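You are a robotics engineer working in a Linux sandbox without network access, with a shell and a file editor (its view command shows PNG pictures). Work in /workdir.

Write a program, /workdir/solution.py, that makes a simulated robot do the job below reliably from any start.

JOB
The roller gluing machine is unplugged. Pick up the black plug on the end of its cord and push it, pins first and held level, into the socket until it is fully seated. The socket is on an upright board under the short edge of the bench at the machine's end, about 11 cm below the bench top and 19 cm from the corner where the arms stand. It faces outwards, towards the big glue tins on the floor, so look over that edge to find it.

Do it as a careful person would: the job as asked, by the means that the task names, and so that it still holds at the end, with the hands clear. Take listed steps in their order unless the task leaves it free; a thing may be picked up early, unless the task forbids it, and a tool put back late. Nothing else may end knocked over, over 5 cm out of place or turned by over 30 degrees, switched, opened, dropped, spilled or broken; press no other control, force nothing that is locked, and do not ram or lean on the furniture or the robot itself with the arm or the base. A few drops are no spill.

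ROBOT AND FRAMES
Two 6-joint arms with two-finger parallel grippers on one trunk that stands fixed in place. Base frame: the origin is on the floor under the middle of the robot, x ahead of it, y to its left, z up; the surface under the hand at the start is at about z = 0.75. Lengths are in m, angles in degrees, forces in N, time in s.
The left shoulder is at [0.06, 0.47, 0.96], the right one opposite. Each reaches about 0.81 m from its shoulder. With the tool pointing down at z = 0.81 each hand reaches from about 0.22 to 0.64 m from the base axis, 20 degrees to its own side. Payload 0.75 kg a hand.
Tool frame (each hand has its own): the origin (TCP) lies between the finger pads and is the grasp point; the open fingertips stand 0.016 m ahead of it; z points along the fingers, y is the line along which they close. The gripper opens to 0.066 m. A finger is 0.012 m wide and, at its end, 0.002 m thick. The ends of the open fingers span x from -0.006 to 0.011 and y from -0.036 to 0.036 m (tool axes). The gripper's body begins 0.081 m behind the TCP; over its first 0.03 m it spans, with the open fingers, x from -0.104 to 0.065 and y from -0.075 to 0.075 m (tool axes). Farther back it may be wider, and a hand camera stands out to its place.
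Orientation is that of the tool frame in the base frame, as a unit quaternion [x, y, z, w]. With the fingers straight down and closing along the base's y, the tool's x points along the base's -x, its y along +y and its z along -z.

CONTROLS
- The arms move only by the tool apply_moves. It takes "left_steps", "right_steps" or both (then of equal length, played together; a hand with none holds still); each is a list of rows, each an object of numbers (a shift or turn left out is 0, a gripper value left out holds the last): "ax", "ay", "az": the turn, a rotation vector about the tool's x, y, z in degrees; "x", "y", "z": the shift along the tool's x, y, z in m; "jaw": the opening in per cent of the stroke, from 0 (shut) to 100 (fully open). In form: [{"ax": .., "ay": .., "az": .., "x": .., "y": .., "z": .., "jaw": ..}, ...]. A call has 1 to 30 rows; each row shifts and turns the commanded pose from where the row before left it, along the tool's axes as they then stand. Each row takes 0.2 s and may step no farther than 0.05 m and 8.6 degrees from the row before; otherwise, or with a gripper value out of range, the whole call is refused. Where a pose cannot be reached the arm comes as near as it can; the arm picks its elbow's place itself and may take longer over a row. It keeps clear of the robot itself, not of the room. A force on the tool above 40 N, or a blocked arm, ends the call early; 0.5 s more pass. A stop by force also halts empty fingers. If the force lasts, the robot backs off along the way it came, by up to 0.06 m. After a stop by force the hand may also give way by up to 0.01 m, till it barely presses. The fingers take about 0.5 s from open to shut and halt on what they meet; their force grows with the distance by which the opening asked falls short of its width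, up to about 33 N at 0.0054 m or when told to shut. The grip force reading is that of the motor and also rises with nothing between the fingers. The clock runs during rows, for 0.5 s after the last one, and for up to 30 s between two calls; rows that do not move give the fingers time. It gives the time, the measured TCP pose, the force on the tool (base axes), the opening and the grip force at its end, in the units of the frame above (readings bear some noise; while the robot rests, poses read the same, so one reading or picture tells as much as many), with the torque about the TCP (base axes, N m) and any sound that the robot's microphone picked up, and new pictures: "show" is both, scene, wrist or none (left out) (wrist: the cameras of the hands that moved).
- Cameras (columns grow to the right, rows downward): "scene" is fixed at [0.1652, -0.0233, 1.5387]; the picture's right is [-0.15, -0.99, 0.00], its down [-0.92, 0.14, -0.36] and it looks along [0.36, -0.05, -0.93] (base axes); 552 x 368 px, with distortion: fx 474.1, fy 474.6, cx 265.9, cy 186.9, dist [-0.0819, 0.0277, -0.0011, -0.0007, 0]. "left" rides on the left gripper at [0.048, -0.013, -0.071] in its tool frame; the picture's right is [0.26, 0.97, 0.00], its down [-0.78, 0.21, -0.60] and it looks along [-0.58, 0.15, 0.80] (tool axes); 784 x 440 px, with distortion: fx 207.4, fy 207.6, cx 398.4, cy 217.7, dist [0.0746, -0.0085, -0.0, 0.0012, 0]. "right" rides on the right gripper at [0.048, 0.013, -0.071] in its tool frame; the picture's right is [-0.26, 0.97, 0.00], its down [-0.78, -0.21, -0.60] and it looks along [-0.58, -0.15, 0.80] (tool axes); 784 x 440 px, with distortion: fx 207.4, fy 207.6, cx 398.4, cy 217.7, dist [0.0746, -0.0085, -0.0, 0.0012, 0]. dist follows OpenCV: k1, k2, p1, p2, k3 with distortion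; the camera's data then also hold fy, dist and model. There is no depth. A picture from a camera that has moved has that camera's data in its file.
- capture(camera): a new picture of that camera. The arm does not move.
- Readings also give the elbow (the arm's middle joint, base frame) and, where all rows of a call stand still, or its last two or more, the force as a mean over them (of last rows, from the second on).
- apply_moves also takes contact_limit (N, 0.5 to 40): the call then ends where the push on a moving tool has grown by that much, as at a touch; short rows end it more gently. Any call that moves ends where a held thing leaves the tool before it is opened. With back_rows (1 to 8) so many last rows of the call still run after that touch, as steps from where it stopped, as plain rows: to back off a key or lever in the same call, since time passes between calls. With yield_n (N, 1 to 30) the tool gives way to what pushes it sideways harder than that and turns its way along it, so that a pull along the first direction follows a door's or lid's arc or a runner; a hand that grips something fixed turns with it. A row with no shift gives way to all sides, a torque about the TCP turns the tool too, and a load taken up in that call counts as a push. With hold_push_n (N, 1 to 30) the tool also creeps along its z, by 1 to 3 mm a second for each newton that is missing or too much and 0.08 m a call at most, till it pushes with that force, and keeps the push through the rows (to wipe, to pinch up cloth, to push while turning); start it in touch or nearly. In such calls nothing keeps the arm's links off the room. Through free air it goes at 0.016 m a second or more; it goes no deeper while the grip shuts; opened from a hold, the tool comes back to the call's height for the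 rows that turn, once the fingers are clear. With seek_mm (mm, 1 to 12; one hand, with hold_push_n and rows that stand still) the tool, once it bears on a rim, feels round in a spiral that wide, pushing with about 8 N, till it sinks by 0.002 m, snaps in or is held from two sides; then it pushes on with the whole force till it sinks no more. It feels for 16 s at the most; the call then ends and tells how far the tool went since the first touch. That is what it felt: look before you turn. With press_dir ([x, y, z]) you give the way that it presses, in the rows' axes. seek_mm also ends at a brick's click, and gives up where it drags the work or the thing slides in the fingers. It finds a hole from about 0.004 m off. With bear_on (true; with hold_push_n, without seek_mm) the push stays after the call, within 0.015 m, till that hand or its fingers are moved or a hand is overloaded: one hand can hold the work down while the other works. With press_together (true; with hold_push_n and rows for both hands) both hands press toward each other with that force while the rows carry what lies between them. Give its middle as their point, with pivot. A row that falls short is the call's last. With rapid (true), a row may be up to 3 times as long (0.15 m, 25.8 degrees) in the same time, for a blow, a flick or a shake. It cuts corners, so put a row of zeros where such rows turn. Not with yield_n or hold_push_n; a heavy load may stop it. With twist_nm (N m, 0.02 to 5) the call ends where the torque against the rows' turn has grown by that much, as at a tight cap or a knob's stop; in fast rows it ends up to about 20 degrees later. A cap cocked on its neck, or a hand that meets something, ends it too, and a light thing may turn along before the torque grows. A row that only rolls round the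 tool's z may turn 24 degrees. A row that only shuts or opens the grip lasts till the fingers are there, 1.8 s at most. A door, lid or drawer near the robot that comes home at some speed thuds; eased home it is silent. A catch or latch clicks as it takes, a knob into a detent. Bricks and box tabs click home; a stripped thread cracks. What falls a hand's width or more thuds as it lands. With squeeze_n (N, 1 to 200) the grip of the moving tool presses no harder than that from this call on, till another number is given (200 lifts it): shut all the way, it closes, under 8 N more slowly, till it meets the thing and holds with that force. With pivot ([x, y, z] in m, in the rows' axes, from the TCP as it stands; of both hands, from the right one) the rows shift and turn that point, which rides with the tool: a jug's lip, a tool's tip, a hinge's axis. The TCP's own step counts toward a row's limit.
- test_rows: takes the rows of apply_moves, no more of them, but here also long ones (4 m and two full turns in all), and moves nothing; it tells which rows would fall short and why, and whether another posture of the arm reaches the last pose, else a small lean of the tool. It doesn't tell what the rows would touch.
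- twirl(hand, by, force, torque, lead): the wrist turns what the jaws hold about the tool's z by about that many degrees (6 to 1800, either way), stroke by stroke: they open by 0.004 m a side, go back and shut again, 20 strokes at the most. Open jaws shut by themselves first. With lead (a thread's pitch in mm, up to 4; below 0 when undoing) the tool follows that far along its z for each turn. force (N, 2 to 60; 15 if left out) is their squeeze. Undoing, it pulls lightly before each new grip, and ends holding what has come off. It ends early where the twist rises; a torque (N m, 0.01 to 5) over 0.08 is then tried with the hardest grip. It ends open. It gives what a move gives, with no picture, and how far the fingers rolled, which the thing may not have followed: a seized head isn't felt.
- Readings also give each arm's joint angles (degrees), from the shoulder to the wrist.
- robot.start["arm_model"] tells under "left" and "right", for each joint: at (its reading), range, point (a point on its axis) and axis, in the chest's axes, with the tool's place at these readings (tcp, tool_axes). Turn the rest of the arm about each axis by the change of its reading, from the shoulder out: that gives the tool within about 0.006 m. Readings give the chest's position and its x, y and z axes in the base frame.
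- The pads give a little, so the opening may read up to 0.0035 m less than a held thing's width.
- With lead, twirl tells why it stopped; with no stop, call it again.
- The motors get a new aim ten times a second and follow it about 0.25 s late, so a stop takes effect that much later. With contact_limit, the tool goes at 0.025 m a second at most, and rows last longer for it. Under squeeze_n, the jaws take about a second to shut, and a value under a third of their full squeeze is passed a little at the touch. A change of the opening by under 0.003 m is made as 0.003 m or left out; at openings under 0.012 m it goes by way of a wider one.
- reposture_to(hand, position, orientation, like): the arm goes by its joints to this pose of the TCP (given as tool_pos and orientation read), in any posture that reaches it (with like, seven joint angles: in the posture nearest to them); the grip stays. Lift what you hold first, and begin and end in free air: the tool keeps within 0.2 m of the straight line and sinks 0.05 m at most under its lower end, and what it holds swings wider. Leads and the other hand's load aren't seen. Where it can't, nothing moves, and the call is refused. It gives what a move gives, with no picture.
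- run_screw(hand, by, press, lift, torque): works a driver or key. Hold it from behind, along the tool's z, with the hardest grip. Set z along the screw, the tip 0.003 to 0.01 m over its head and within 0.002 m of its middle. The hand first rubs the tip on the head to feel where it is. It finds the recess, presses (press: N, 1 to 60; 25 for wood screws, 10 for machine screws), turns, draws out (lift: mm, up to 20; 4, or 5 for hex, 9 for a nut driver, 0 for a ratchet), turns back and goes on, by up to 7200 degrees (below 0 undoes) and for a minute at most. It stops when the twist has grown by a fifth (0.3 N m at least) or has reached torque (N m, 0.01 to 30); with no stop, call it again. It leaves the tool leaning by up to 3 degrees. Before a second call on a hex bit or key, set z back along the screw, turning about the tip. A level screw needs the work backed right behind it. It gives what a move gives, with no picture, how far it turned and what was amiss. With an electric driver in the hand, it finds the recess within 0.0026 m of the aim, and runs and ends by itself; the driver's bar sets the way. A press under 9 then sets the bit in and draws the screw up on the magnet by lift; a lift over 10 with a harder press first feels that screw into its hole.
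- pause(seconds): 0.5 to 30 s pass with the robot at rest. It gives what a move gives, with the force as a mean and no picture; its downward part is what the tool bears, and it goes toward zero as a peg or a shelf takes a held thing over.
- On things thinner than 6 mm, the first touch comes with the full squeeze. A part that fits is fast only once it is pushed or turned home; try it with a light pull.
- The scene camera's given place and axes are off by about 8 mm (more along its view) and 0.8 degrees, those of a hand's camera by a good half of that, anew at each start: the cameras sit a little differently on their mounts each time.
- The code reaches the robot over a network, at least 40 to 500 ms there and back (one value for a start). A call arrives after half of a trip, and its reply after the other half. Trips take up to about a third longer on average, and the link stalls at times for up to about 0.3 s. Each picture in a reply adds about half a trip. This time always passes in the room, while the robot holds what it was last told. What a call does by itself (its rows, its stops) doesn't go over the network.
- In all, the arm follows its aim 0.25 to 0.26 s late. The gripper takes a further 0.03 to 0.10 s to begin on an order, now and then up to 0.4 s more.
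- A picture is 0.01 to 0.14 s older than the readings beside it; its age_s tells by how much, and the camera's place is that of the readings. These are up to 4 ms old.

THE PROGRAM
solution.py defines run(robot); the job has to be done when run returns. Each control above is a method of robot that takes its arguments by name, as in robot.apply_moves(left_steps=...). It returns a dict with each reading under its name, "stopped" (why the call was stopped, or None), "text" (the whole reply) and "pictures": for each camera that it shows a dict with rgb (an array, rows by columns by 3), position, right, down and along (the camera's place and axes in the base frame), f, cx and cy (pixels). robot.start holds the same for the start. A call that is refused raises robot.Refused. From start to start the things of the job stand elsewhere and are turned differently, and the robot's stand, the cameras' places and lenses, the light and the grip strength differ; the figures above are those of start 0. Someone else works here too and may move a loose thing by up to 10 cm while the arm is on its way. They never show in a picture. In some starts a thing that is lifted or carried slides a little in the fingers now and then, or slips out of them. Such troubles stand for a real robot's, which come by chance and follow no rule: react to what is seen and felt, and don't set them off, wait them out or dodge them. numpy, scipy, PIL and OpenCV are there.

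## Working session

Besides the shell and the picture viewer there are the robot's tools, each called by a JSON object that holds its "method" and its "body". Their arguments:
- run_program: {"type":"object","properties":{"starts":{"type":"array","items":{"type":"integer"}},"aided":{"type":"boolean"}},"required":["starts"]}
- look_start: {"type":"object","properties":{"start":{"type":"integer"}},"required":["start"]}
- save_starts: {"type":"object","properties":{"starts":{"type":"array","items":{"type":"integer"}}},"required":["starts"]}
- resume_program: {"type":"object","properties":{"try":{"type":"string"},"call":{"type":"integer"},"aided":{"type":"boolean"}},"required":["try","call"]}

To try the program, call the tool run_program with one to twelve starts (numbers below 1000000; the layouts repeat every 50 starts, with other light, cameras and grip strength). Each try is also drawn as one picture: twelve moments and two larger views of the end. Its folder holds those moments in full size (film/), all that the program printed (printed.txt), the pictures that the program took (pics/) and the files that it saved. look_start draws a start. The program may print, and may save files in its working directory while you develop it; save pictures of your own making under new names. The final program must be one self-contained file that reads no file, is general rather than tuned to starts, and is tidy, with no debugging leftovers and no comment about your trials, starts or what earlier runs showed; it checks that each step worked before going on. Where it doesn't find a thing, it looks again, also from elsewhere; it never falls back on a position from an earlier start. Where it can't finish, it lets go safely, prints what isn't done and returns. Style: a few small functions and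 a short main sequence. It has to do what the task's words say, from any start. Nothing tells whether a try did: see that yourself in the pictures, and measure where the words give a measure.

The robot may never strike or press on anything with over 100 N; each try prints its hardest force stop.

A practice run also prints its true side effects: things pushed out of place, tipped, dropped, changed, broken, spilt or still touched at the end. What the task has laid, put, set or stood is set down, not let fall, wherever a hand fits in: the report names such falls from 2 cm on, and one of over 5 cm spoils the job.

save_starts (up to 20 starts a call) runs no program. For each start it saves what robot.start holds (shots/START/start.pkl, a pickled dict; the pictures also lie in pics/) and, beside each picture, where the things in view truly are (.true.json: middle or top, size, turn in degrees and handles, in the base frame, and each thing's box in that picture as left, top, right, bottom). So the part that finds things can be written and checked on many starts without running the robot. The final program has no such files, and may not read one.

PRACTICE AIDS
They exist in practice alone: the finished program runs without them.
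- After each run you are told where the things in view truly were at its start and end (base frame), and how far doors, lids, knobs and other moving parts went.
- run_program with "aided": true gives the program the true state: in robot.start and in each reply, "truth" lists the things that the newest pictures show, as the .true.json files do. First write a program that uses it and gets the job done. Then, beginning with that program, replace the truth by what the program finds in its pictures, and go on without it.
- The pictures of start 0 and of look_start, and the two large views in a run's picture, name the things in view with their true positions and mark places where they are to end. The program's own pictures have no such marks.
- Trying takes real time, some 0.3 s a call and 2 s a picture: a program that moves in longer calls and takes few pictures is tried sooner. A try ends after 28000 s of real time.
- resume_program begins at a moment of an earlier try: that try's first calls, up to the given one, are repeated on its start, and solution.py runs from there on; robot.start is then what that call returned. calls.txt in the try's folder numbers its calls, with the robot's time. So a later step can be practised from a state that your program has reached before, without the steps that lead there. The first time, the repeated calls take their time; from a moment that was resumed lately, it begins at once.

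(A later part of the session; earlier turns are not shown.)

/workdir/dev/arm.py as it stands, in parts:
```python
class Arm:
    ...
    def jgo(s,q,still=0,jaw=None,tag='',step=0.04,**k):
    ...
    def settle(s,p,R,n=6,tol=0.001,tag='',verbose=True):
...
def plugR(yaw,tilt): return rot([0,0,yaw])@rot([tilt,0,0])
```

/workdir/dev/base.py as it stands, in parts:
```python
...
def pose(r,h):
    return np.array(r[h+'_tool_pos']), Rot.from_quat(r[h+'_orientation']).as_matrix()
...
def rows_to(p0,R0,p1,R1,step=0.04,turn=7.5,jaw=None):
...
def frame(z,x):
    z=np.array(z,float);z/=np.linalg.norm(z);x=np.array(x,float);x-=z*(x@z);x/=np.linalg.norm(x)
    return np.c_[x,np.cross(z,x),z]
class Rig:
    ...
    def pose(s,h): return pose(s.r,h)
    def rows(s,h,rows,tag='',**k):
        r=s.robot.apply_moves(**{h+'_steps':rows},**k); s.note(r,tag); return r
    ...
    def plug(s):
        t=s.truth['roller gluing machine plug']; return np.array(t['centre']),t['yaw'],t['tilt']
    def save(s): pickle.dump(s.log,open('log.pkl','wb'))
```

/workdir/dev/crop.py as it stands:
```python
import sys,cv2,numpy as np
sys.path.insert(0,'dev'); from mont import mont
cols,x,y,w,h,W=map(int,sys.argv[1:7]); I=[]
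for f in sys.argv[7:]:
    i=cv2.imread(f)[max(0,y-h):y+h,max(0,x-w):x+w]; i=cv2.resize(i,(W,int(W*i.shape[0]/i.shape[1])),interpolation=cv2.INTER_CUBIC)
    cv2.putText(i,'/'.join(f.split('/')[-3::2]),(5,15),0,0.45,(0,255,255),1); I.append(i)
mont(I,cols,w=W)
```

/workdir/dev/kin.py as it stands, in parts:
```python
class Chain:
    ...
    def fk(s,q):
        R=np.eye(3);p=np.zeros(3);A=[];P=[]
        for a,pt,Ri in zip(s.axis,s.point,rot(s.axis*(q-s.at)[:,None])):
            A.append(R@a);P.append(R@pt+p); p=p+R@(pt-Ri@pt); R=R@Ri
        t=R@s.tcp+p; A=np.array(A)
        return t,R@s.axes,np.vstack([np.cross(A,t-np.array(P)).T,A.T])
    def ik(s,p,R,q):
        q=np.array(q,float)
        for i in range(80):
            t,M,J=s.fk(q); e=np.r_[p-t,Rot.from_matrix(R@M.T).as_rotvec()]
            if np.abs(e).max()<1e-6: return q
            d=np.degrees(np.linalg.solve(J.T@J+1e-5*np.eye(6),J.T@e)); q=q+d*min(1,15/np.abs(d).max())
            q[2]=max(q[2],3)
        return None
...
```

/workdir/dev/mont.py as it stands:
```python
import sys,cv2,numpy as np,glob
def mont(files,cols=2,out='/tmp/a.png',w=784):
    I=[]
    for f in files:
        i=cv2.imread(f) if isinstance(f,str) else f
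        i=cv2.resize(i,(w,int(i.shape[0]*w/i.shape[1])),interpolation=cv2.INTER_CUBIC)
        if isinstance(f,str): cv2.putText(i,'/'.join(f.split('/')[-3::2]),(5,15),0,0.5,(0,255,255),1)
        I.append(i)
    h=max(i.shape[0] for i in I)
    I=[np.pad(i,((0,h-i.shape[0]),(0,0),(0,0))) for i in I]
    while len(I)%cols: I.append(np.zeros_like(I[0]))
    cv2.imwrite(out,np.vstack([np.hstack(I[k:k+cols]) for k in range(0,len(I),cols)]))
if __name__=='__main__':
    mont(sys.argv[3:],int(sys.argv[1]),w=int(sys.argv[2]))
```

{"method": "resume_program", "body": {"try": "008_start18", "call": 30, "aided": true}}

```text
start 18: the program ran to its end; ended at 70 s after 23 calls; force stops 0; side effects: none; picture: runs/010_start18/film.png
truly, at the start (base frame, m): roller gluing machine plug middle [0.445, 0.02, 0.771], turned 49.0 degrees; socket middle [0.48, 0.048, 0.64], turned -180.0 degrees; tangle of rubber bands middle [0.665, -0.07, 0.769], turned 105.0 degrees
truly, at the end (base frame, m): roller gluing machine plug middle [0.48, 0.066, 0.64], turned 179.0 degrees; socket middle [0.48, 0.048, 0.64], turned -180.0 degrees; roller gluing machine cord middle [0.661, 0.029, 0.502]; batch card middle [0.602, -0.52, 0.759], turned 99.0 degrees; glued block of batch cards middle [0.598, -0.525, 0.755], turned 92.0 degrees; tangle of rubber bands middle [0.687, -0.154, 0.769], turned 105.0 degrees; rubber band tin middle [0.716, -0.145, 0.769], turned 105.0 degrees; white work tray middle [0.615, -0.335, 0.765], turned 90.0 degrees; rubber stamp middle [0.595, -0.65, 0.79], turned 90.0 degrees; wooden mallet middle [0.744, -0.266, 0.804], turned 151.0 degrees; red tin cap middle [0.344, 0.427, 0.359], turned 93.0 degrees; tangle of rubber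 bands middle [0.709, -0.235, 0.769], turned 105.0 degrees
0.59 -0.36  0.18  0.22] F [-13.64, 9.41, 10.28] []
4 tool [ 1.7 -9.2 -0.6] plug [ 0.  -5.5  0. ] -179.0 90 off [ 0.23  0.61 -0.45  0.1   0.01 -0.01] F [-15.51, 11.57, 11.93] []
open tool [  1.2 -10.6  -0.4] plug [ 0.  -5.5 -1. ] -179.0 92 off [ 0.1   0.55 -0.3   0.08 -0.07 -0.09] F [-11.24, 7.52, 9.95] []
back tool [ -5.1  23.9 -15.6] plug [ 0.  -5.5 -1. ] -179.0 92 off [-0.32 -1.39  0.55  0.13  0.2  -0.4 ] F [12.45, -7.16, -12.6] []
shut tool [ -5.4  25.2 -16.1] plug [ 0.  -5.5 -1. ] -179.0 92 off [-0.15 -1.43  0.42  0.04  0.03 -0.14] F [12.83, -5.62, -12.56] []
0 tool [ -6.4  23.5 -16. ] plug [ 0.  -5.5 -1. ] -179.0 92 off [-0.06 -1.26  0.05  0.06 -0.01 -0.37] F [4.94, -1.43, -8.76] []
1 tool [ -7.6  22.1 -16.6] plug [ 0.  -5.5 -1. ] -179.0 92 off [ 0.04 -1.16 -0.36 -0.06 -0.04 -0.03] F [-2.83, 2.45, -4.41] []
2 tool [ -8.2  19.4 -16. ] plug [ 0.  -5.5 -1. ] -179.0 92 off [ 0.02 -0.96 -0.6   0.04  0.01 -0.21] F [-6.97, 4.97, -0.91] []
3 tool [ -5.9  19.2 -15.5] plug [ 0.  -5.5 -1. ] -179.0 93 off [ 0.34 -0.79 -0.82 -0.14  0.21  0.19] F [-8.86, 8.52, 0.86] []
4 tool [ -3.   19.1 -14.3] plug [ 0.  -5.5 -2. ] -179.0 95 off [ 0.69 -0.57 -0.79  0.47  0.33 -0.17] F [-11.58, 13.17, 4.59] []
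5 tool [ -0.1  18.1 -13.3] plug [ 0.  -6.5 -1. ] -179.0 93 off [ 1.02 -0.51 -0.74  0.3   0.31  0.1 ] F [-12.32, 15.0, 6.32] []
6 tool [  1.7  14.3 -10.4] plug [  0.  -10.5  -1. ] -179.0 92 off [ 1.05 -0.26 -0.64  0.33  0.22 -0.08] F [-12.4, 14.14, 7.02] []
7 tool [ 2.5 12.7 -9.4] plug [  0.  -12.5   0. ] -179.0 91 off [ 1.24 -0.08 -0.91  0.02  0.14  0.42] F [-12.89, 15.97, 9.04] []
8 tool [ 5.3 12.  -7.9] plug [  0.  -13.5   0. ] -180.0 91 off [ 1.6   0.06 -0.82  0.34  0.02  0.26] F [-14.52, 19.06, 11.04] []
9 tool [ 7.2 11.7 -7.3] plug [  0.  -13.5   0. ] -180.0 91 off [ 1.9   0.22 -0.88  0.79  0.06  0.13] F [-14.6, 20.94, 12.11] []
10 tool [ 8.9 11.3 -8.4] plug [  0.  -13.5   0. ] 180.0 91 off [ 2.18  0.13 -0.87  0.88  0.17  0.21] F [-15.54, 23.5, 12.66] []
11 tool [ 9.6 11.4 -8.5] plug [  0.  -13.5   0. ] 180.0 91 off [ 2.48  0.32 -1.3   0.75  0.23  0.47] F [-14.72, 24.2, 12.05] []
12 tool [ 11.4  10.7 -10.1] plug [  0.  -14.5   0. ] 179.0 91 off [ 2.76  0.08 -1.13  0.75  0.24  0.51] F [-14.64, 26.15, 12.6] []
13 tool [ 13.3  10.1 -10.5] plug [  0.  -14.5   0. ] 179.0 91 off [ 3.01  0.09 -1.15  0.94  0.39  0.39] F [-15.15, 28.26, 12.65] []
back tool [ -8.2  22.5 -20.1] plug [  0.  -14.5   0. ] 179.0 91 off [-0.39 -1.87  0.5   0.03  0.17 -0.44] F [14.17, -7.98, -15.75] []
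```

```bash
cd /workdir; python3 dev/crop.py 4 390 160 165 120 390 $(ls runs/010_start18/pics/0*_left.png | sed -n '2,5p;8,9p;11,12p;14p;17p;19,20p'); ls runs/010_start18/film
```

```text
00_34s.png
01_40s.png
02_40s.png
03_46s.png
04_52s.png
05_52s.png
06_58s.png
07_58s.png
08_64s.png
09_70s.png
10_70s.png
11_70s.png
```

View /tmp/a.png

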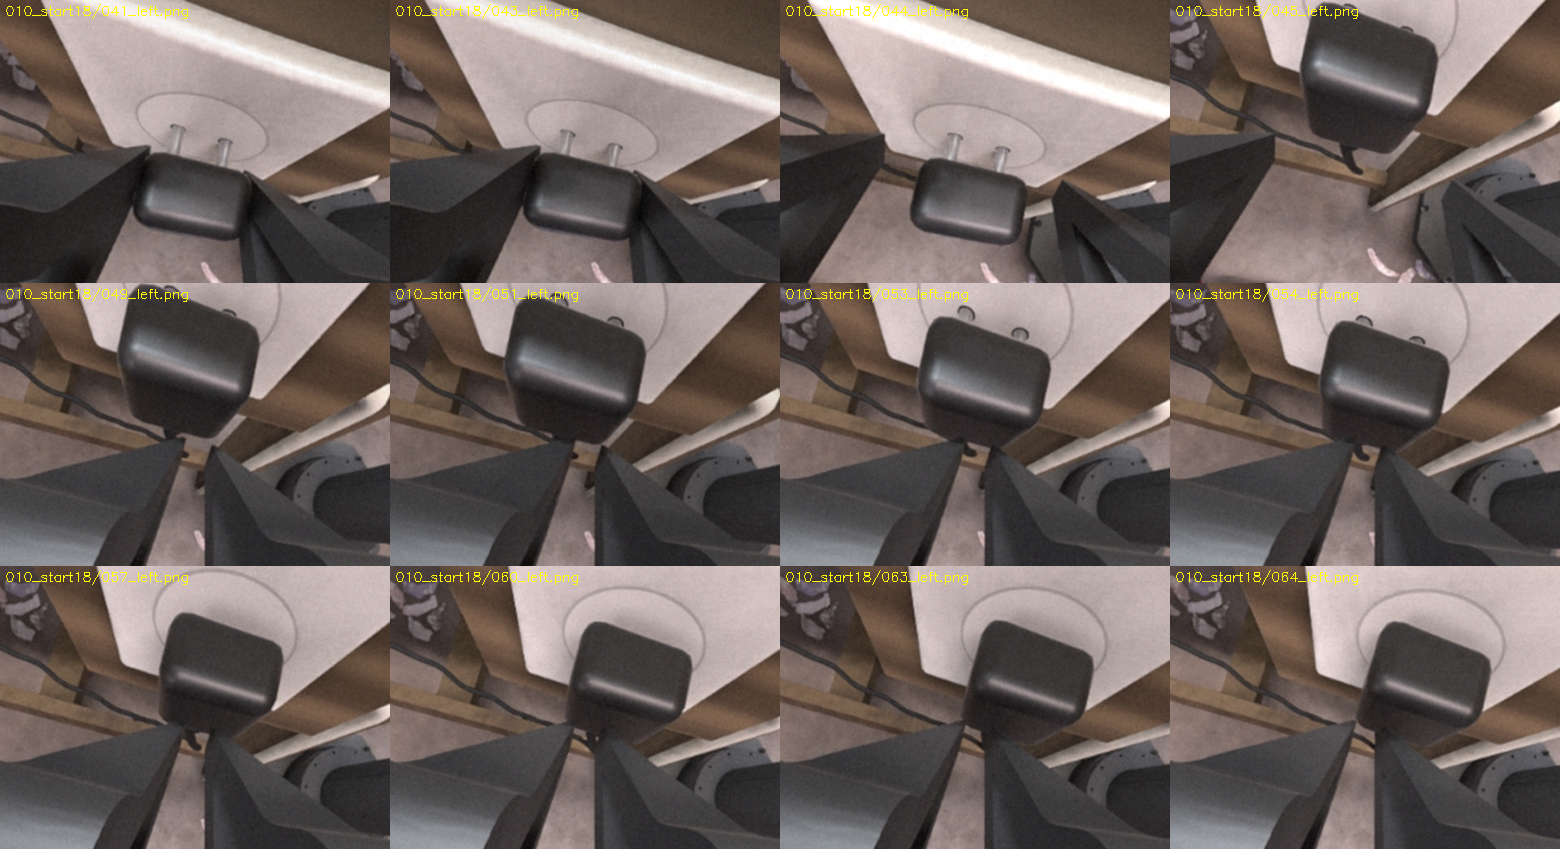

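View /workdir/runs/010_start18/film.png

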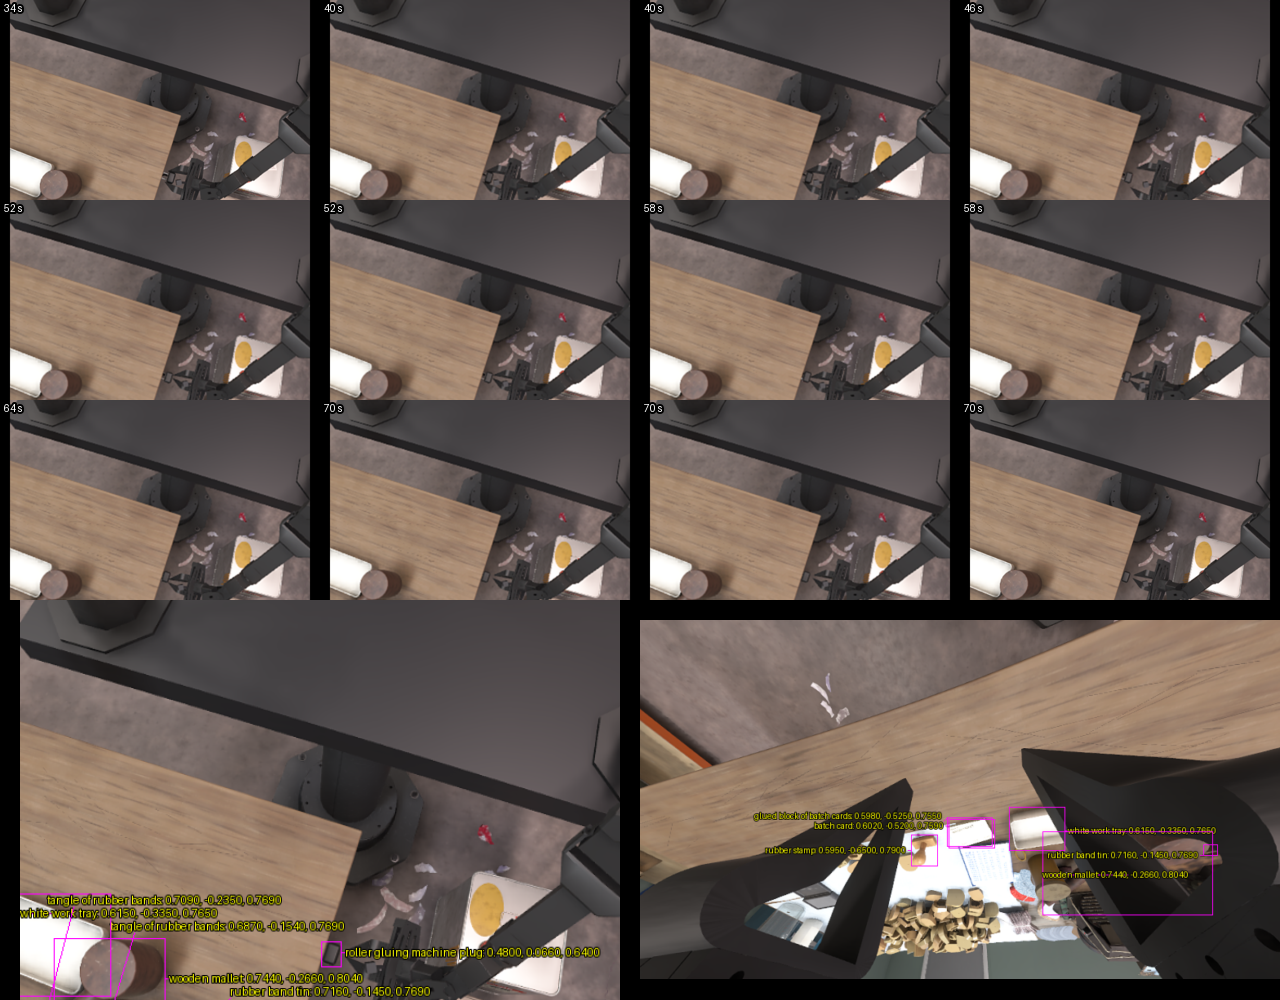

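```bash
cd /workdir; cat > dev/stiff.py <<'EOF'
exec(open('dev/base.py').read()); exec(open('dev/kin.py').read())
import re,sys
import matplotlib
EOF
python3 -c "import matplotlib" 2>&1; cat > dev/stiff.py <<'EOF'
exec(open('dev/base.py').read()); exec(open('dev/kin.py').read())
import re,sys
for run in ['009_start18','010_start18']:
    log=pickle.load(open(f'runs/{run}/log.pkl','rb'))
    ch=Chain(log[0][1],'left')
    offs=[np.array(re.search(r'off \[(.*?)\]',l).group(1).split(),float) for l in open(f'runs/{run}/printed.txt') if ' off [' in l]
    for (tag,r),off in zip(log[1:],offs):
        q=ch.ik(*pose(r,'left'),np.array(r['left_joint angles'])[ch.keep]); J=ch.fk(q)[2]
        F=np.array(r.get('left_mean force') or r['left_force']); T=np.array(r['left_wrist_torque'])
        print(np.round(q,2),np.round(off,2),np.round(-J[:3].T@F,2),np.round(-J[3:].T@T,2))
EOF
python3 dev/stiff.py
```

```text
Traceback (most recent call last):
  File "<string>", line 1, in <module>
    import matplotlib
ModuleNotFoundError: No module named 'matplotlib'
[28.04 64.82 78.58 81.68 38.39 54.85] [-0.19  0.62 -0.62 -0.34  0.49  0.21] [-1.91  0.7  -3.31  0.81 -2.26 -0.  ] [ 0.18  0.06  0.06 -0.06  0.22 -0.03]
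[28.26 64.98 78.35 81.93 38.36 54.85] [-0.1   0.64 -0.84 -0.72  0.38  0.71] [-1.42  0.31 -3.61  0.91 -2.11 -0.  ] [ 0.04  0.04  0.04 -0.07 -0.02 -0.02]
[28.48 65.21 77.61 81.55 38.39 55.72] [ 0.    0.58 -0.57 -0.49  0.2   0.35] [-1.19  0.87 -3.24  0.81 -2.11 -0.  ] [-0.18 -0.01 -0.01 -0.02 -0.32  0.01]
[28.65 65.31 77.29 81.42 38.23 56.29] [ 0.15  0.66 -0.72 -0.51  0.22  0.29] [-0.74  0.73 -3.52  0.89 -2.06 -0.  ] [-0.15 -0.   -0.   -0.04 -0.3  -0.01]
[28.91 65.53 76.5  80.54 38.3  57.16] [ 0.2   0.62 -0.42  0.21  0.01 -0.05] [-1.18  1.12 -4.1   1.02 -2.63 -0.  ] [ 0.21  0.06  0.06 -0.06  0.27 -0.04]
[28.95 65.61 76.27 80.22 38.36 57.49] [ 0.47  0.73 -0.68  0.35 -0.19  0.15] [-0.7   1.32 -5.01  1.27 -3.02 -0.  ] [ 0.08  0.    0.   -0.05  0.06 -0.05]
[29.12 65.88 75.71 80.04 38.51 58.  ] [ 0.6   0.65 -0.62  0.35 -0.48  0.18] [ 0.19  1.58 -4.68  1.22 -2.75 -0.  ] [-0.3  -0.03 -0.03  0.1  -0.35  0.1 ]
[29.49 66.16 75.09 80.02 38.37 58.37] [ 0.55  0.57 -0.49  0.17 -0.48  0.36] [-0.05  1.98 -4.69  1.2  -2.98 -0.  ] [-0.2  -0.04 -0.04 -0.02 -0.35 -0.01]
[29.56 66.2  74.88 79.71 38.44 58.89] [ 0.78  0.73 -0.81  0.27 -0.67  0.4 ] [ 0.49  2.07 -5.49  1.43 -3.27 -0.  ] [-0.24 -0.06 -0.06  0.02 -0.36  0.02]
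[29.6  66.28 74.61 79.29 38.52 59.25] [0. 0. 0. 0. 0. 0.] [ 1.53  0.89  1.59 -0.36  0.86  0.  ] [-0.01  0.08  0.08  0.15  0.18  0.15]
[29.68 66.27 74.37 78.6  38.47 59.95] [0. 0. 0. 0. 0. 0.] [ 1.89  1.54 -6.    1.62 -3.01 -0.  ] [ 0.18  0.22  0.22 -0.04  0.27  0.07]
[29.65 66.33 74.23 78.34 38.64 60.25] [0. 0. 0. 0. 0. 0.] [ 3.46  1.51 -6.37  1.79 -2.78 -0.  ] [ 0.26  0.32  0.32 -0.12  0.33  0.07]
[29.58 66.42 73.87 77.56 38.95 60.85] [0. 0. 0. 0. 0. 0.] [ 2.23  1.32 -8.56  2.32 -4.22 -0.  ] [ 0.23  0.3   0.3  -0.11  0.28  0.07]
[29.51 66.54 73.48 76.77 39.38 61.23] [0. 0. 0. 0. 0. 0.] [ 3.77  1.87 -7.43  2.12 -3.54 -0.  ] [-0.13  0.02  0.02  0.07 -0.11  0.08]
[29.52 66.52 73.45 76.56 39.35 61.16] [0. 0. 0. 0. 0. 0.] [ 4.34  2.29 -8.14  2.32 -3.92 -0.  ] [-0.23 -0.09 -0.09  0.07 -0.29  0.04]
[29.51 66.56 73.19 75.85 39.53 61.68] [0. 0. 0. 0. 0. 0.] [ 2.74  1.04  2.23 -0.45  1.5   0.  ] [-0.37 -0.12 -0.12  0.19 -0.37  0.12]
[28.08 64.8  78.6  81.87 38.35 54.69] [-0.23  0.65 -0.64 -0.54  0.53  0.37] [-1.87  0.79 -3.31  0.81 -2.27 -0.  ] [ 0.18  0.11  0.11 -0.08  0.21 -0.01]
[28.25 64.95 78.22 81.72 38.39 55.1 ] [-0.08  0.66 -0.71 -0.52  0.35  0.46] [-1.72  0.71 -3.64  0.9  -2.36 -0.  ] [ 0.02  0.06  0.06 -0.02  0.01  0.02]
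[28.51 65.   78.11 82.06 38.17 55.16] [-0.03  0.79 -1.07 -1.    0.42  0.9 ] [-1.46  0.75 -3.57  0.89 -2.27 -0.  ] [-0.15 -0.04 -0.04 -0.04 -0.3  -0.03]
[28.69 65.34 77.16 81.26 38.27 56.36] [ 0.1   0.63 -0.59 -0.36  0.18  0.22] [-1.06  0.77 -3.46  0.87 -2.15 -0.  ] [-0.12 -0.01 -0.01 -0.06 -0.27 -0.03]
[28.88 65.54 76.53 80.64 38.3  57.11] [ 0.23  0.61 -0.45  0.1   0.01 -0.01] [-0.85  0.91 -3.98  1.   -2.41 -0.  ] [ 0.22  0.02  0.02 -0.06  0.28 -0.06]
[29.   65.61 76.39 80.67 38.38 57.19] [ 0.1   0.55 -0.3   0.08 -0.07 -0.09] [-1.01  1.53 -2.38  0.57 -1.94 -0.  ] [-0.1  -0.01 -0.01  0.1  -0.03  0.08]
[25.66 65.63 80.67 81.89 39.82 51.93] [-0.32 -1.39  0.55  0.13  0.2  -0.4 ] [ 1.24 -2.18  2.57 -0.64  2.3   0.  ] [0.2  0.03 0.03 0.03 0.4  0.  ]
[25.5  65.66 80.81 81.98 39.99 51.67] [-0.15 -1.43  0.42  0.04  0.03 -0.14] [ 2.02 -2.24  2.47 -0.59  2.51  0.  ] [-0.26 -0.03 -0.03  0.09 -0.34  0.08]
[25.74 65.64 80.77 81.9  39.88 52.33] [-0.06 -1.26  0.05  0.06 -0.01 -0.37] [ 1.1  -3.06 -0.1   0.09  1.41  0.  ] [-0.17 -0.02 -0.02 -0.04 -0.37 -0.01]
[25.97 65.69 80.77 81.96 39.76 52.44] [ 0.04 -1.16 -0.36 -0.06 -0.04 -0.03] [ 0.06 -3.51 -2.44  0.71  0.24 -0.  ] [-0.15 -0.03 -0.03 -0.08 -0.39 -0.05]
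[26.32 65.65 80.59 81.78 39.56 53.07] [ 0.02 -0.96 -0.6   0.04  0.01 -0.21] [-0.33 -3.18 -3.49  0.97 -0.46 -0.  ] [-0.18 -0.05 -0.05 -0.04 -0.38 -0.02]
[26.33 65.63 80.39 81.88 39.2  53.12] [ 0.34 -0.79 -0.82 -0.14  0.21  0.19] [ 0.53 -3.26 -4.33  1.22 -0.55 -0.  ] [-0.19 -0.04 -0.04 -0.01 -0.36 -0.  ]
[26.3  65.57 79.93 81.17 38.94 53.96] [ 0.69 -0.57 -0.79  0.47  0.33 -0.17] [ 1.59 -2.65 -5.15  1.46 -0.86 -0.  ] [-0.23 -0.1  -0.1  -0.02 -0.44 -0.03]
[26.29 65.67 79.45 81.23 38.81 54.16] [ 1.02 -0.51 -0.74  0.3   0.31  0.1 ] [ 2.15 -2.15 -5.26  1.5  -0.94 -0.  ] [-0.26 -0.09 -0.09  0.02 -0.43  0.  ]
[26.59 65.59 78.9  81.08 38.75 54.82] [ 1.05 -0.26 -0.64  0.33  0.22 -0.08] [ 1.73 -1.6  -4.91  1.38 -1.13 -0.  ] [ 0.07  0.02  0.02  0.    0.12 -0.  ]
[26.71 65.58 78.72 81.27 38.69 54.81] [ 1.24 -0.08 -0.91  0.02  0.14  0.42] [ 2.34 -0.86 -4.86  1.38 -1.21 -0.  ] [-0.26 -0.06 -0.06  0.08 -0.35  0.05]
[26.67 65.61 78.17 80.82 38.67 55.47] [ 1.6   0.06 -0.82  0.34  0.02  0.26] [ 3.15 -0.59 -5.38  1.55 -1.35 -0.  ] [-0.28 -0.05 -0.05 -0.   -0.48  0.01]
[26.68 65.63 77.76 80.22 38.48 56.11] [ 1.9   0.22 -0.88  0.79  0.06  0.13] [ 3.97 -0.25 -5.42  1.58 -1.29 -0.  ] [-0.36 -0.1  -0.1   0.1  -0.47  0.07]
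[26.72 65.9  77.27 79.98 38.24 56.54] [ 2.18  0.13 -0.87  0.88  0.17  0.21] [ 4.8  -0.57 -6.01  1.76 -1.23 -0.  ] [-0.4  -0.1  -0.1   0.12 -0.52  0.09]
[26.73 65.9  77.22 79.93 38.03 56.81] [ 2.48  0.32 -1.3   0.75  0.23  0.47] [ 5.42 -0.77 -6.    1.77 -0.97 -0.  ] [-0.44 -0.12 -0.12  0.16 -0.54  0.11]
[26.76 66.33 76.56 79.76 37.89 57.3 ] [ 2.76  0.08 -1.13  0.75  0.24  0.51] [ 6.34 -0.73 -6.13  1.84 -0.81 -0.  ] [-0.47 -0.13 -0.13  0.16 -0.58  0.11]
[26.82 66.5  76.08 79.39 37.6  57.97] [ 3.01  0.09 -1.15  0.94  0.39  0.39] [ 7.14 -1.13 -6.62  1.99 -0.69 -0.  ] [-0.48 -0.11 -0.11  0.16 -0.59  0.13]
[25.96 66.2  80.46 81.96 39.75 52.27] [-0.39 -1.87  0.5   0.03  0.17 -0.44] [ 1.53 -3.16  2.62 -0.64  2.78  0.  ] [0.15 0.04 0.04 0.09 0.4  0.05]
```

```bash
cd /workdir; tail -3 runs/010_start18/calls.txt; cat > dev/e9.py <<'EOF'
def run(robot):
    g=Rig(robot); L=Arm(g,'left')
    p0=np.array([0.4923,0.1007,0.658]); R0=Rot.from_quat([0.679,-0.616,0.293,0.271]).as_matrix()
    L.cmd=L.q+[-0.39,-1.87,0.5,0.03,0.17,-0.44]
    def rep(i):
        r=g.r;p,R=g.pose('left'); c,yaw,tilt=g.plug()
        print(i,'tool',np.round((p-p0)*1000,1),'plug',np.round((c-[0.48,0.0805,0.64])*1000,1),yaw,tilt,'F',r.get('left_mean force'),r['left_force'],r['stopped'],[l for l in r['text'].split('\n') if not l.startswith(('left_','right_','chest','time','left joints'))])
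    L.settle(p0+[0.0017,0.018,0.006],R0,verbose=False); L.jgo(L.cmd,jaw=30,still=2,show='wrist'); rep('at')
    d=[float(v) for v in g.pose('left')[1].T@[0,-1,0]]
    for f in (10,15,20,25,30):
        g.rows('left',[{}]*15,hold_push_n=f,press_dir=d,show='wrist'); rep(f)
    g.rows('left',rows_to(*g.pose('left'),g.pose('left')[0]+[0,0.03,0.0],R0),show='wrist'); rep('back')
    g.save()
EOF
cat dev/base.py dev/kin.py dev/arm.py dev/e9.py > solution.py
```

```text
51 64.9 s apply_moves
52 66.1 s apply_moves
53 69.7 s apply_moves
```

{"method": "resume_program", "body": {"try": "010_start18", "call": 53, "aided": true}}

```text
start 18: the program ran to its end; ended at 88 s after 9 calls; force stops 2, the hardest at 40 N; side effects: none; picture: runs/011_start18/film.png
truly, at the start (base frame, m): roller gluing machine plug middle [0.445, 0.02, 0.771], turned 49.0 degrees; socket middle [0.48, 0.048, 0.64], turned -180.0 degrees; tangle of rubber bands middle [0.665, -0.07, 0.769], turned 105.0 degrees
truly, at the end (base frame, m): roller gluing machine plug middle [0.48, 0.066, 0.64], turned -180.0 degrees; socket middle [0.48, 0.048, 0.64], turned -180.0 degrees; roller gluing machine cord middle [0.661, 0.028, 0.502]; tangle of rubber bands middle [0.687, -0.154, 0.769], turned 105.0 degrees; rubber band tin middle [0.716, -0.145, 0.769], turned 105.0 degrees; batch card middle [0.602, -0.52, 0.759], turned 99.0 degrees; glued block of batch cards middle [0.598, -0.525, 0.755], turned 92.0 degrees; wooden mallet middle [0.744, -0.266, 0.804], turned 151.0 degrees; white work tray middle [0.615, -0.335, 0.765], turned 90.0 degrees; rubber stamp middle [0.595, -0.65, 0.79], turned 90.0 degrees; tangle of rubber bands middle [0.709, -0.235, 0.769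], turned 105.0 degrees
at tool [ 1.2 17.7  5.9] plug [  0.  -14.5   0. ] 179.0 91 F [14.74, -7.28, -14.72] [16.0, -7.9, -14.7] None []
10 tool [13.5 10.6 12.1] plug [  0.  -14.5   0. ] 179.0 89 F [-8.5, 14.46, 2.91] [-12.0, 20.1, 7.3] None []
15 tool [18.7 10.5 14.5] plug [  0.  -14.5   0. ] 179.0 89 F [-14.77, 24.79, 10.38] [-15.7, 25.7, 10.9] None []
20 tool [23.2 10.2 13.6] plug [  0.  -14.5   0. ] 179.0 88 F [-16.66, 29.8, 12.62] [-17.4, 30.0, 13.1] None []
25 tool [26.4 11.3 12.6] plug [  0.  -14.5   0. ] 179.0 89 F [-17.04, 31.8, 12.59] [5.6, -2.3, -2.3] stopped in row 5 (left hand): the force on the tool passed its limit at 40 N (the readings are from after the stop); the commanded pose is now the measured one ['stops so far: 1, the hardest at 40 N', 'stopped in row 5 (left hand): the force on the tool passed its limit at 40 N (the readings are from after the stop); the commanded pose is now the measured one']
30 tool [ 34.  -16.6  20.8] plug [  0.  -14.5   0. ] 179.0 90 F [-11.51, 10.84, 9.08] [8.4, -3.6, -4.1] stopped in row 8 (left hand): the force on the tool passed its limit at 40 N (the readings are from after the stop); the commanded pose is now the measured one ['stops so far: 2, the hardest at 40 N', 'stopped in row 8 (left hand): the force on the tool passed its limit at 40 N (the readings are from after the stop); the commanded pose is now the measured one']
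back tool [32.8 11.  18.9] plug [  0.  -14.5   0. ] -180.0 91 F None [11.6, -6.2, -6.3] None ['stops so far: 2, the hardest at 40 N']
```

```bash
cd /workdir; python3 dev/crop.py 3 440 160 150 110 520 $(ls runs/011_start18/pics/0*_left.png | tail -6); python3 -c "
import cv2
i=cv2.imread('start0/pics/000_scene.png')[165:200,215:552]; cv2.imwrite('/tmp/b.png',cv2.resize(i,None,fx=4,fy=4,interpolation=cv2.INTER_NEAREST))"
```

```text
(no output)
```

View /tmp/a.png

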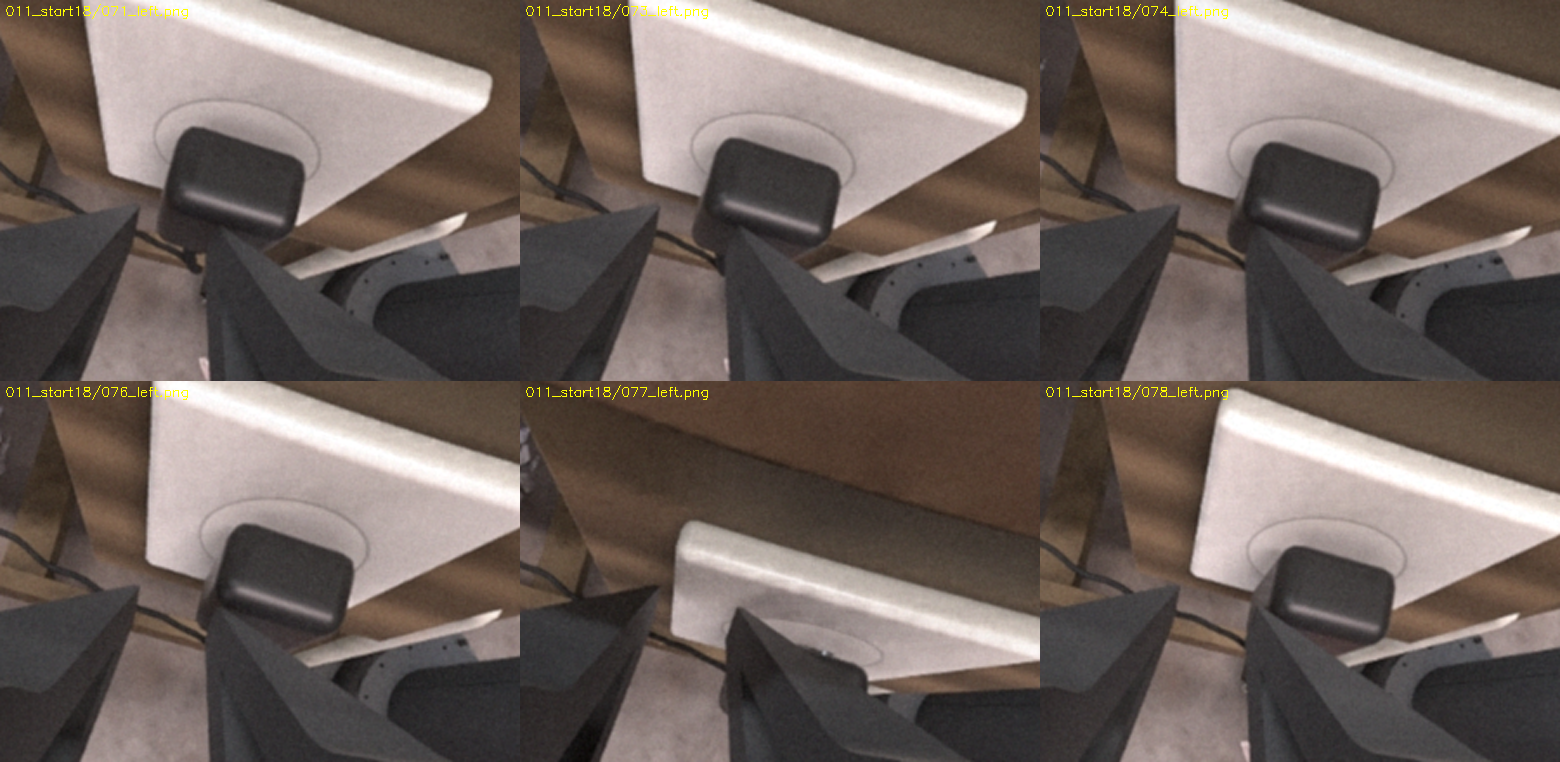

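View /tmp/b.png

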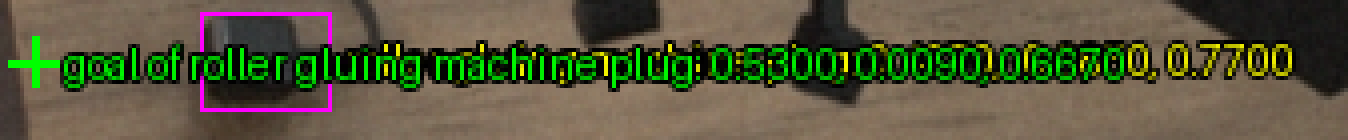

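```bash
cd /workdir; cat > dev/e10.py <<'EOF'
def run(robot):
    g=Rig(robot); L=Arm(g,'left')
    p0=np.array([0.4923,0.1007,0.658]); R0=Rot.from_quat([0.679,-0.616,0.293,0.271]).as_matrix()
    L.cmd=L.q+[-0.39,-1.87,0.5,0.03,0.17,-0.44]
    def rep(i):
        r=g.r;p,R=g.pose('left'); c,yaw,tilt=g.plug()
        print(i,'tool',np.round((p-p0)*1000,1),'plug',np.round((c-[0.48,0.0805,0.64])*1000,1),yaw,tilt,'F',r.get('left_mean force'),np.round(L.cmd-L.q,2),np.round(L.q-qr,2),[l[:80] for l in r['text'].split('\n') if not l.startswith(('left_','right_','chest','time','left joints'))])
    pr=p0+[0.0017,0.0105,0.006]; qr=L.ik(pr,R0)
    L.settle(p0+[0.0017,0.018,0.006],R0,verbose=False); L.jgo(L.cmd,jaw=25,still=2); 
    L.settle(pr+[0,0.001,0],R0,verbose=False,n=3); rep('at')
    K=np.array([2.8,3.2,4,1.5,2,1]); mid=np.array([0,-0.75,0,0,0,0])
    J=L.ch.fk(qr)[2]
    for f in (10,20,25,30,35,40,45):
        tau=J[:3].T@[0,-f,0]
        r=L.jgo(qr+mid+tau/K,still=3,show='wrist'); rep(f)
        if r['stopped']: break
    print(tau)
    L.jgo(L.ik(pr+[0,0.02,0],R0),show='wrist'); rep('back')
    g.save()
EOF
cat dev/base.py dev/kin.py dev/arm.py dev/e10.py > solution.py
```

```text
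(no output)
```

{"method": "resume_program", "body": {"try": "010_start18", "call": 53, "aided": true}}

```text
start 18: the program ran to its end; ended at 84 s after 13 calls; force stops 1, the hardest at 40 N; side effects: none; picture: runs/012_start18/film.png
truly, at the start (base frame, m): roller gluing machine plug middle [0.445, 0.02, 0.771], turned 49.0 degrees; socket middle [0.48, 0.048, 0.64], turned -180.0 degrees; tangle of rubber bands middle [0.665, -0.07, 0.769], turned 105.0 degrees
truly, at the end (base frame, m): roller gluing machine plug middle [0.48, 0.062, 0.64], turned 180.0 degrees; socket middle [0.48, 0.048, 0.64], turned -180.0 degrees; roller gluing machine cord middle [0.661, 0.027, 0.502]; batch card middle [0.602, -0.52, 0.759], turned 99.0 degrees; glued block of batch cards middle [0.598, -0.525, 0.755], turned 92.0 degrees; tangle of rubber bands middle [0.687, -0.154, 0.769], turned 105.0 degrees; rubber band tin middle [0.716, -0.145, 0.769], turned 105.0 degrees; white work tray middle [0.615, -0.335, 0.765], turned 90.0 degrees; rubber stamp middle [0.595, -0.65, 0.79], turned 90.0 degrees; wooden mallet middle [0.744, -0.266, 0.804], turned 151.0 degrees; red tin cap middle [0.344, 0.427, 0.359], turned 93.0 degrees; tangle of rubber bands middle [0.709, -0.235, 0.769], turned 105.0 degrees
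at tool [ 2.6 11.5  6.4] plug [  0.  -14.5   0. ] 179.0 90 F None [ 0.16  0.48 -0.54 -0.63  0.24  0.69] [-0.14 -0.05  0.09  0.2   0.01 -0.51] []
10 tool [ 1.9 10.4  6.9] plug [  0.  -14.5   0. ] 179.0 89 F [-8.1, 13.95, 2.99] [ 1.58 -1.1  -0.33  0.75  0.33 -0.05] [-0.03 -0.07 -0.09 -0.34  0.15  0.05] []
20 tool [1.7 9.8 7.3] plug [  0.  -14.5   0. ] 180.0 89 F [-10.27, 25.66, 3.43] [ 3.06 -1.46 -0.85  0.9   0.86  0.15] [ 0.04 -0.13 -0.01 -0.09  0.09 -0.15] []
25 tool [0.1 5.9 8.7] plug [  0.  -18.5   0. ] 180.0 89 F [-8.32, 27.55, 2.11] [ 3.47 -1.69 -0.69  1.49  0.79 -0.38] [ 0.41 -0.1  -0.38 -0.47  0.41  0.38] ['heard: snap']
30 tool [0.1 5.8 8.9] plug [  0.  -18.5   0. ] -180.0 89 F [0.76, 28.2, -3.24] [ 4.27 -1.92 -0.92  1.49  0.93 -0.18] [ 0.38 -0.09 -0.36 -0.27  0.51  0.18] []
35 tool [0.2 5.7 9. ] plug [  0.  -18.5   0. ] -180.0 89 F [-3.82, 33.23, -1.7] [ 5.03 -2.13 -1.03  1.98  1.14 -0.5 ] [ 0.39 -0.08 -0.47 -0.55  0.53  0.5 ] []
40 tool [0.  5.6 9.2] plug [  0.  -18.5   0. ] 180.0 89 F [0.89, 36.21, -3.85] [ 5.79 -2.29 -1.3   2.15  1.4  -0.48] [ 0.41 -0.13 -0.41 -0.52  0.52  0.48] []
!! stopped in row 3 (left hand): the force on the tool passed its limit at 40 N (the readings are from after the stop); the commanded pose is now the measured one []
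45 tool [1.7 7.  9.2] plug [  0.  -18.5   0. ] 180.0 89 F [-2.33, 39.51, -1.85] [0. 0. 0. 0. 0. 0.] [ 0.16 -0.04 -0.57 -0.53  0.65  0.42] ['stops so far: 1, the hardest at 40 N', 'stopped in row 3 (left hand): the force on the tool passed its limit at 40 N (th']
[19.5165 -6.021  -7.6895  2.7568  4.3034  0.0004]
back tool [-3.2 27.6 -1.8] plug [  0.  -18.5   0. ] 180.0 90 F None [-0.5  -1.07  0.38 -0.48  0.03  0.32] [-1.71  0.07  2.31  0.93  1.   -3.23] ['stops so far: 1, the hardest at 40 N']
```

```bash
cd /workdir; python3 -c "
import pickle
log=pickle.load(open('runs/012_start18/log.pkl','rb'))
for t,r in log:
    if 'snap' in r['text']: print({k:v for k,v in r.items() if k not in('pictures','truth','text')}); print(r['text'])
"; cat > dev/e11.py <<'EOF'
def run(robot):
    g=Rig(robot); L=Arm(g,'left'); Rr=Arm(g,'right')
    Rr.jgo(Rr.ik([0.33,-0.45,1.0],g.pose('right')[1]))
    c,yaw,tilt=g.plug(); P=plugR(yaw,tilt); sock=np.array(g.truth['socket']['centre'])
    b=np.radians(42); G=frame([0,np.sin(b),-np.cos(b)],[0,-np.cos(b),-np.sin(b)])
    R=P@G; at=c+P@[0,-0.030,0.0095]-0.006*R[:,2]
    q=L.ik(at-0.05*R[:,2]+[0,0,0.02],R,[50,30,80,0,20,0]); print(q); L.jgo(q,show='wrist')
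    L.jgo(L.ik(at,R),step=0.015); L.settle(at,R,tag='at',n=3,verbose=False); L.jgo(L.cmd,show='both')
    L.jgo(L.cmd,jaw=0,still=3,show='wrist'); print('shut',g.plug(),g.r['left_width'])
    L.jgo(L.ik(at+[0,0,0.05],R),show='wrist'); print('lift',g.plug(),g.r['left_width'])
    c,yaw,tilt=g.plug(); p,M=g.pose('left'); off=M.T@(c-p); print('off',off)
    S=plugR(0,-90); R=S@plugR(yaw,tilt).T@M
    goal=lambda gap: sock+[0,0.011+0.0215+gap,0]
    qs=L.ik(goal(0.10)+[0,0,0.10]-R@off,R,[26,60,80,90,49,41]); print(qs)
    L.jgo(L.ik(at+[0.0,0.12,0.07],P@G)); L.jgo(qs,show='both'); print(g.plug())
    L.jgo(L.ik(goal(0.04)-R@off,R),show='wrist'); print(g.plug())
    for i in range(3):
        c,yaw,tilt=g.plug()
        p=g.pose('left')[0]+goal(0.004)-c
        R=S@plugR(yaw,-tilt).T@g.pose('left')[1]
        L.settle(p,R,tag='al',verbose=False); L.jgo(L.cmd,show='wrist'); c,yaw,tilt=g.plug()
        print('plug',c-goal(0),yaw,tilt,g.truth['roller gluing machine plug']['foot_top_z'],L.q)
    print('cmd',[round(float(v),4) for v in L.cmd])
    g.save()
EOF
cat dev/base.py dev/kin.py dev/arm.py dev/e11.py > solution.py
```

```text
{'stopped': None, 'time_s': 78.3, 'left_tool_pos': [0.4924, 0.1066, 0.6667], 'left_orientation': [0.674, -0.62, 0.293, 0.274], 'left_force': [-9.3, 27.8, 1.6], 'left_mean force': [-8.32, 27.55, 2.11], 'left_wrist_torque': [0.35, -0.2, 0.04], 'left_width': 0.0166, 'left_grip_force': 0.0, 'left_joint angles': [27.2, 63.1, 0.0, 80.2, 81.3, 39.4, 53.8], 'left_elbow': [0.3221, 0.335, 1.0431], 'right_tool_pos': [0.3305, -0.4487, 0.9973], 'right_orientation': [-0.001, 1.0, 0.004, -0.012], 'right_force': [11.4, 0.3, 1.8], 'right_mean force': [11.45, 0.34, 1.71], 'right_wrist_torque': [0.07, 0.14, -0.02], 'right_width': 0.066, 'right_grip_force': 0.1, 'right_joint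 angles': [4.1, -14.2, 0.0, 117.5, 0.5, 78.2, 3.9], 'right_elbow': [0.0441, -0.4709, 1.2649], "left joints allow a turn about the tool's z of": [230.0, -120.0], 'chest position': [0.0003, 0.0004, 0.9601], 'chest axes': [[1.0, 0.0, 0.0], [0.0, 1.0, -0.0004], [0.0, 0.0004, 1.0]], 'heard': 'snap'}
time_s: 78.3
left_tool_pos: [0.4924, 0.1066, 0.6667]
left_orientation: [0.674, -0.62, 0.293, 0.274]
left_force: [-9.3, 27.8, 1.6]
left_mean force: [-8.32, 27.55, 2.11]
left_wrist_torque: [0.35, -0.2, 0.04]
left_width: 0.0166
left_grip_force: 0.0
left_joint angles: [27.2, 63.1, 0.0, 80.2, 81.3, 39.4, 53.8]
left_elbow: [0.3221, 0.335, 1.0431]
right_tool_pos: [0.3305, -0.4487, 0.9973]
right_orientation: [-0.001, 1.0, 0.004, -0.012]
right_force: [11.4, 0.3, 1.8]
right_mean force: [11.45, 0.34, 1.71]
right_wrist_torque: [0.07, 0.14, -0.02]
right_width: 0.066
right_grip_force: 0.1
right_joint angles: [4.1, -14.2, 0.0, 117.5, 0.5, 78.2, 3.9]
right_elbow: [0.0441, -0.4709, 1.2649]
left joints allow a turn about the tool's z of: [230.0, -120.0]
chest position: [0.0003, 0.0004, 0.9601]
chest axes: [[1.0, 0.0, 0.0], [0.0, 1.0, -0.0004], [0.0, 0.0004, 1.0]]
heard: snap
```

{"method": "run_program", "body": {"starts": [13], "aided": true}}

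```text
start 13: the program crashed; ended at 31 s after 19 calls; force stops 0; side effects: none; picture: runs/013_start13/film.png
truly, at the start (base frame, m): roller gluing machine plug middle [0.396, -0.082, 0.771], turned -163.0 degrees; socket middle [0.48, 0.048, 0.64], turned -180.0 degrees; wooden mallet middle [0.745, -0.266, 0.804], turned 151.0 degrees; tangle of rubber bands middle [0.665, -0.07, 0.769], turned 105.0 degrees; tangle of rubber bands middle [0.687, -0.153, 0.769], turned 105.0 degrees; white work tray middle [0.615, -0.335, 0.765], turned 90.0 degrees
truly, at the end (base frame, m): roller gluing machine plug middle [0.382, -0.079, 0.771], turned -172.0 degrees; socket middle [0.48, 0.048, 0.64], turned -180.0 degrees; roller gluing machine cord middle [0.589, 0.054, 0.647]; batch card middle [0.602, -0.52, 0.759], turned 99.0 degrees; glued block of batch cards middle [0.598, -0.525, 0.755], turned 92.0 degrees; white work tray middle [0.615, -0.335, 0.765], turned 90.0 degrees; rubber stamp middle [0.595, -0.65, 0.79], turned 90.0 degrees; tangle of rubber bands middle [0.723, -0.055, 0.769], turned 105.0 degrees; tangle of rubber bands middle [0.665, -0.07, 0.769], turned 105.0 degrees; red tin cap middle [0.343, 0.427, 0.359], turned 93.0 degrees; wooden mallet middle [0.745, -0.266, 0.804], turned 151.0 degrees
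[ 52.2408  34.0647  94.7756  54.8144  17.2092 -69.1366]
shut (array([ 0.392, -0.083,  0.772]), -163.0, 1) 0.0348
lift (array([ 0.382, -0.079,  0.771]), -172.0, 2) 0.0222
off [ 0.0064 -0.0102  0.0532]
[11.7737 45.2883 95.6871 65.7688 58.3234 59.3017]
!! stopped in row 1 (left hand): the held thing left the tool; the commanded pose is now the measured one []
(array([ 0.382, -0.079,  0.771]), -172.0, 2)
(array([ 0.382, -0.079,  0.771]), -172.0, 2)
plug [-0.098  -0.1595  0.131 ] -172.0 2 [0.749, 0.794] [  3.4973  70.0654  66.6188  69.2475  37.9117 174.1295]
Traceback (most recent call last):
  File "solution.py", line 127, in run
    L.settle(p,R,tag='al',verbose=False); L.jgo(L.cmd,show='wrist'); c,yaw,tilt=g.plug()
    ~~~~~~~~^^^^^^^^^^^^^^^^^^^^^^^^^^^^
  File "solution.py", line 97, in settle
    q=s.q; e=goal-q
             ~~~~^~
TypeError: unsupported operand type(s) for -: 'NoneType' and 'float'
```

```bash
cd /workdir; python3 dev/mont.py 2 784 $(ls runs/013_start13/pics/0*_left.png | sed -n 2,5p)
```

```text
(no output)
```

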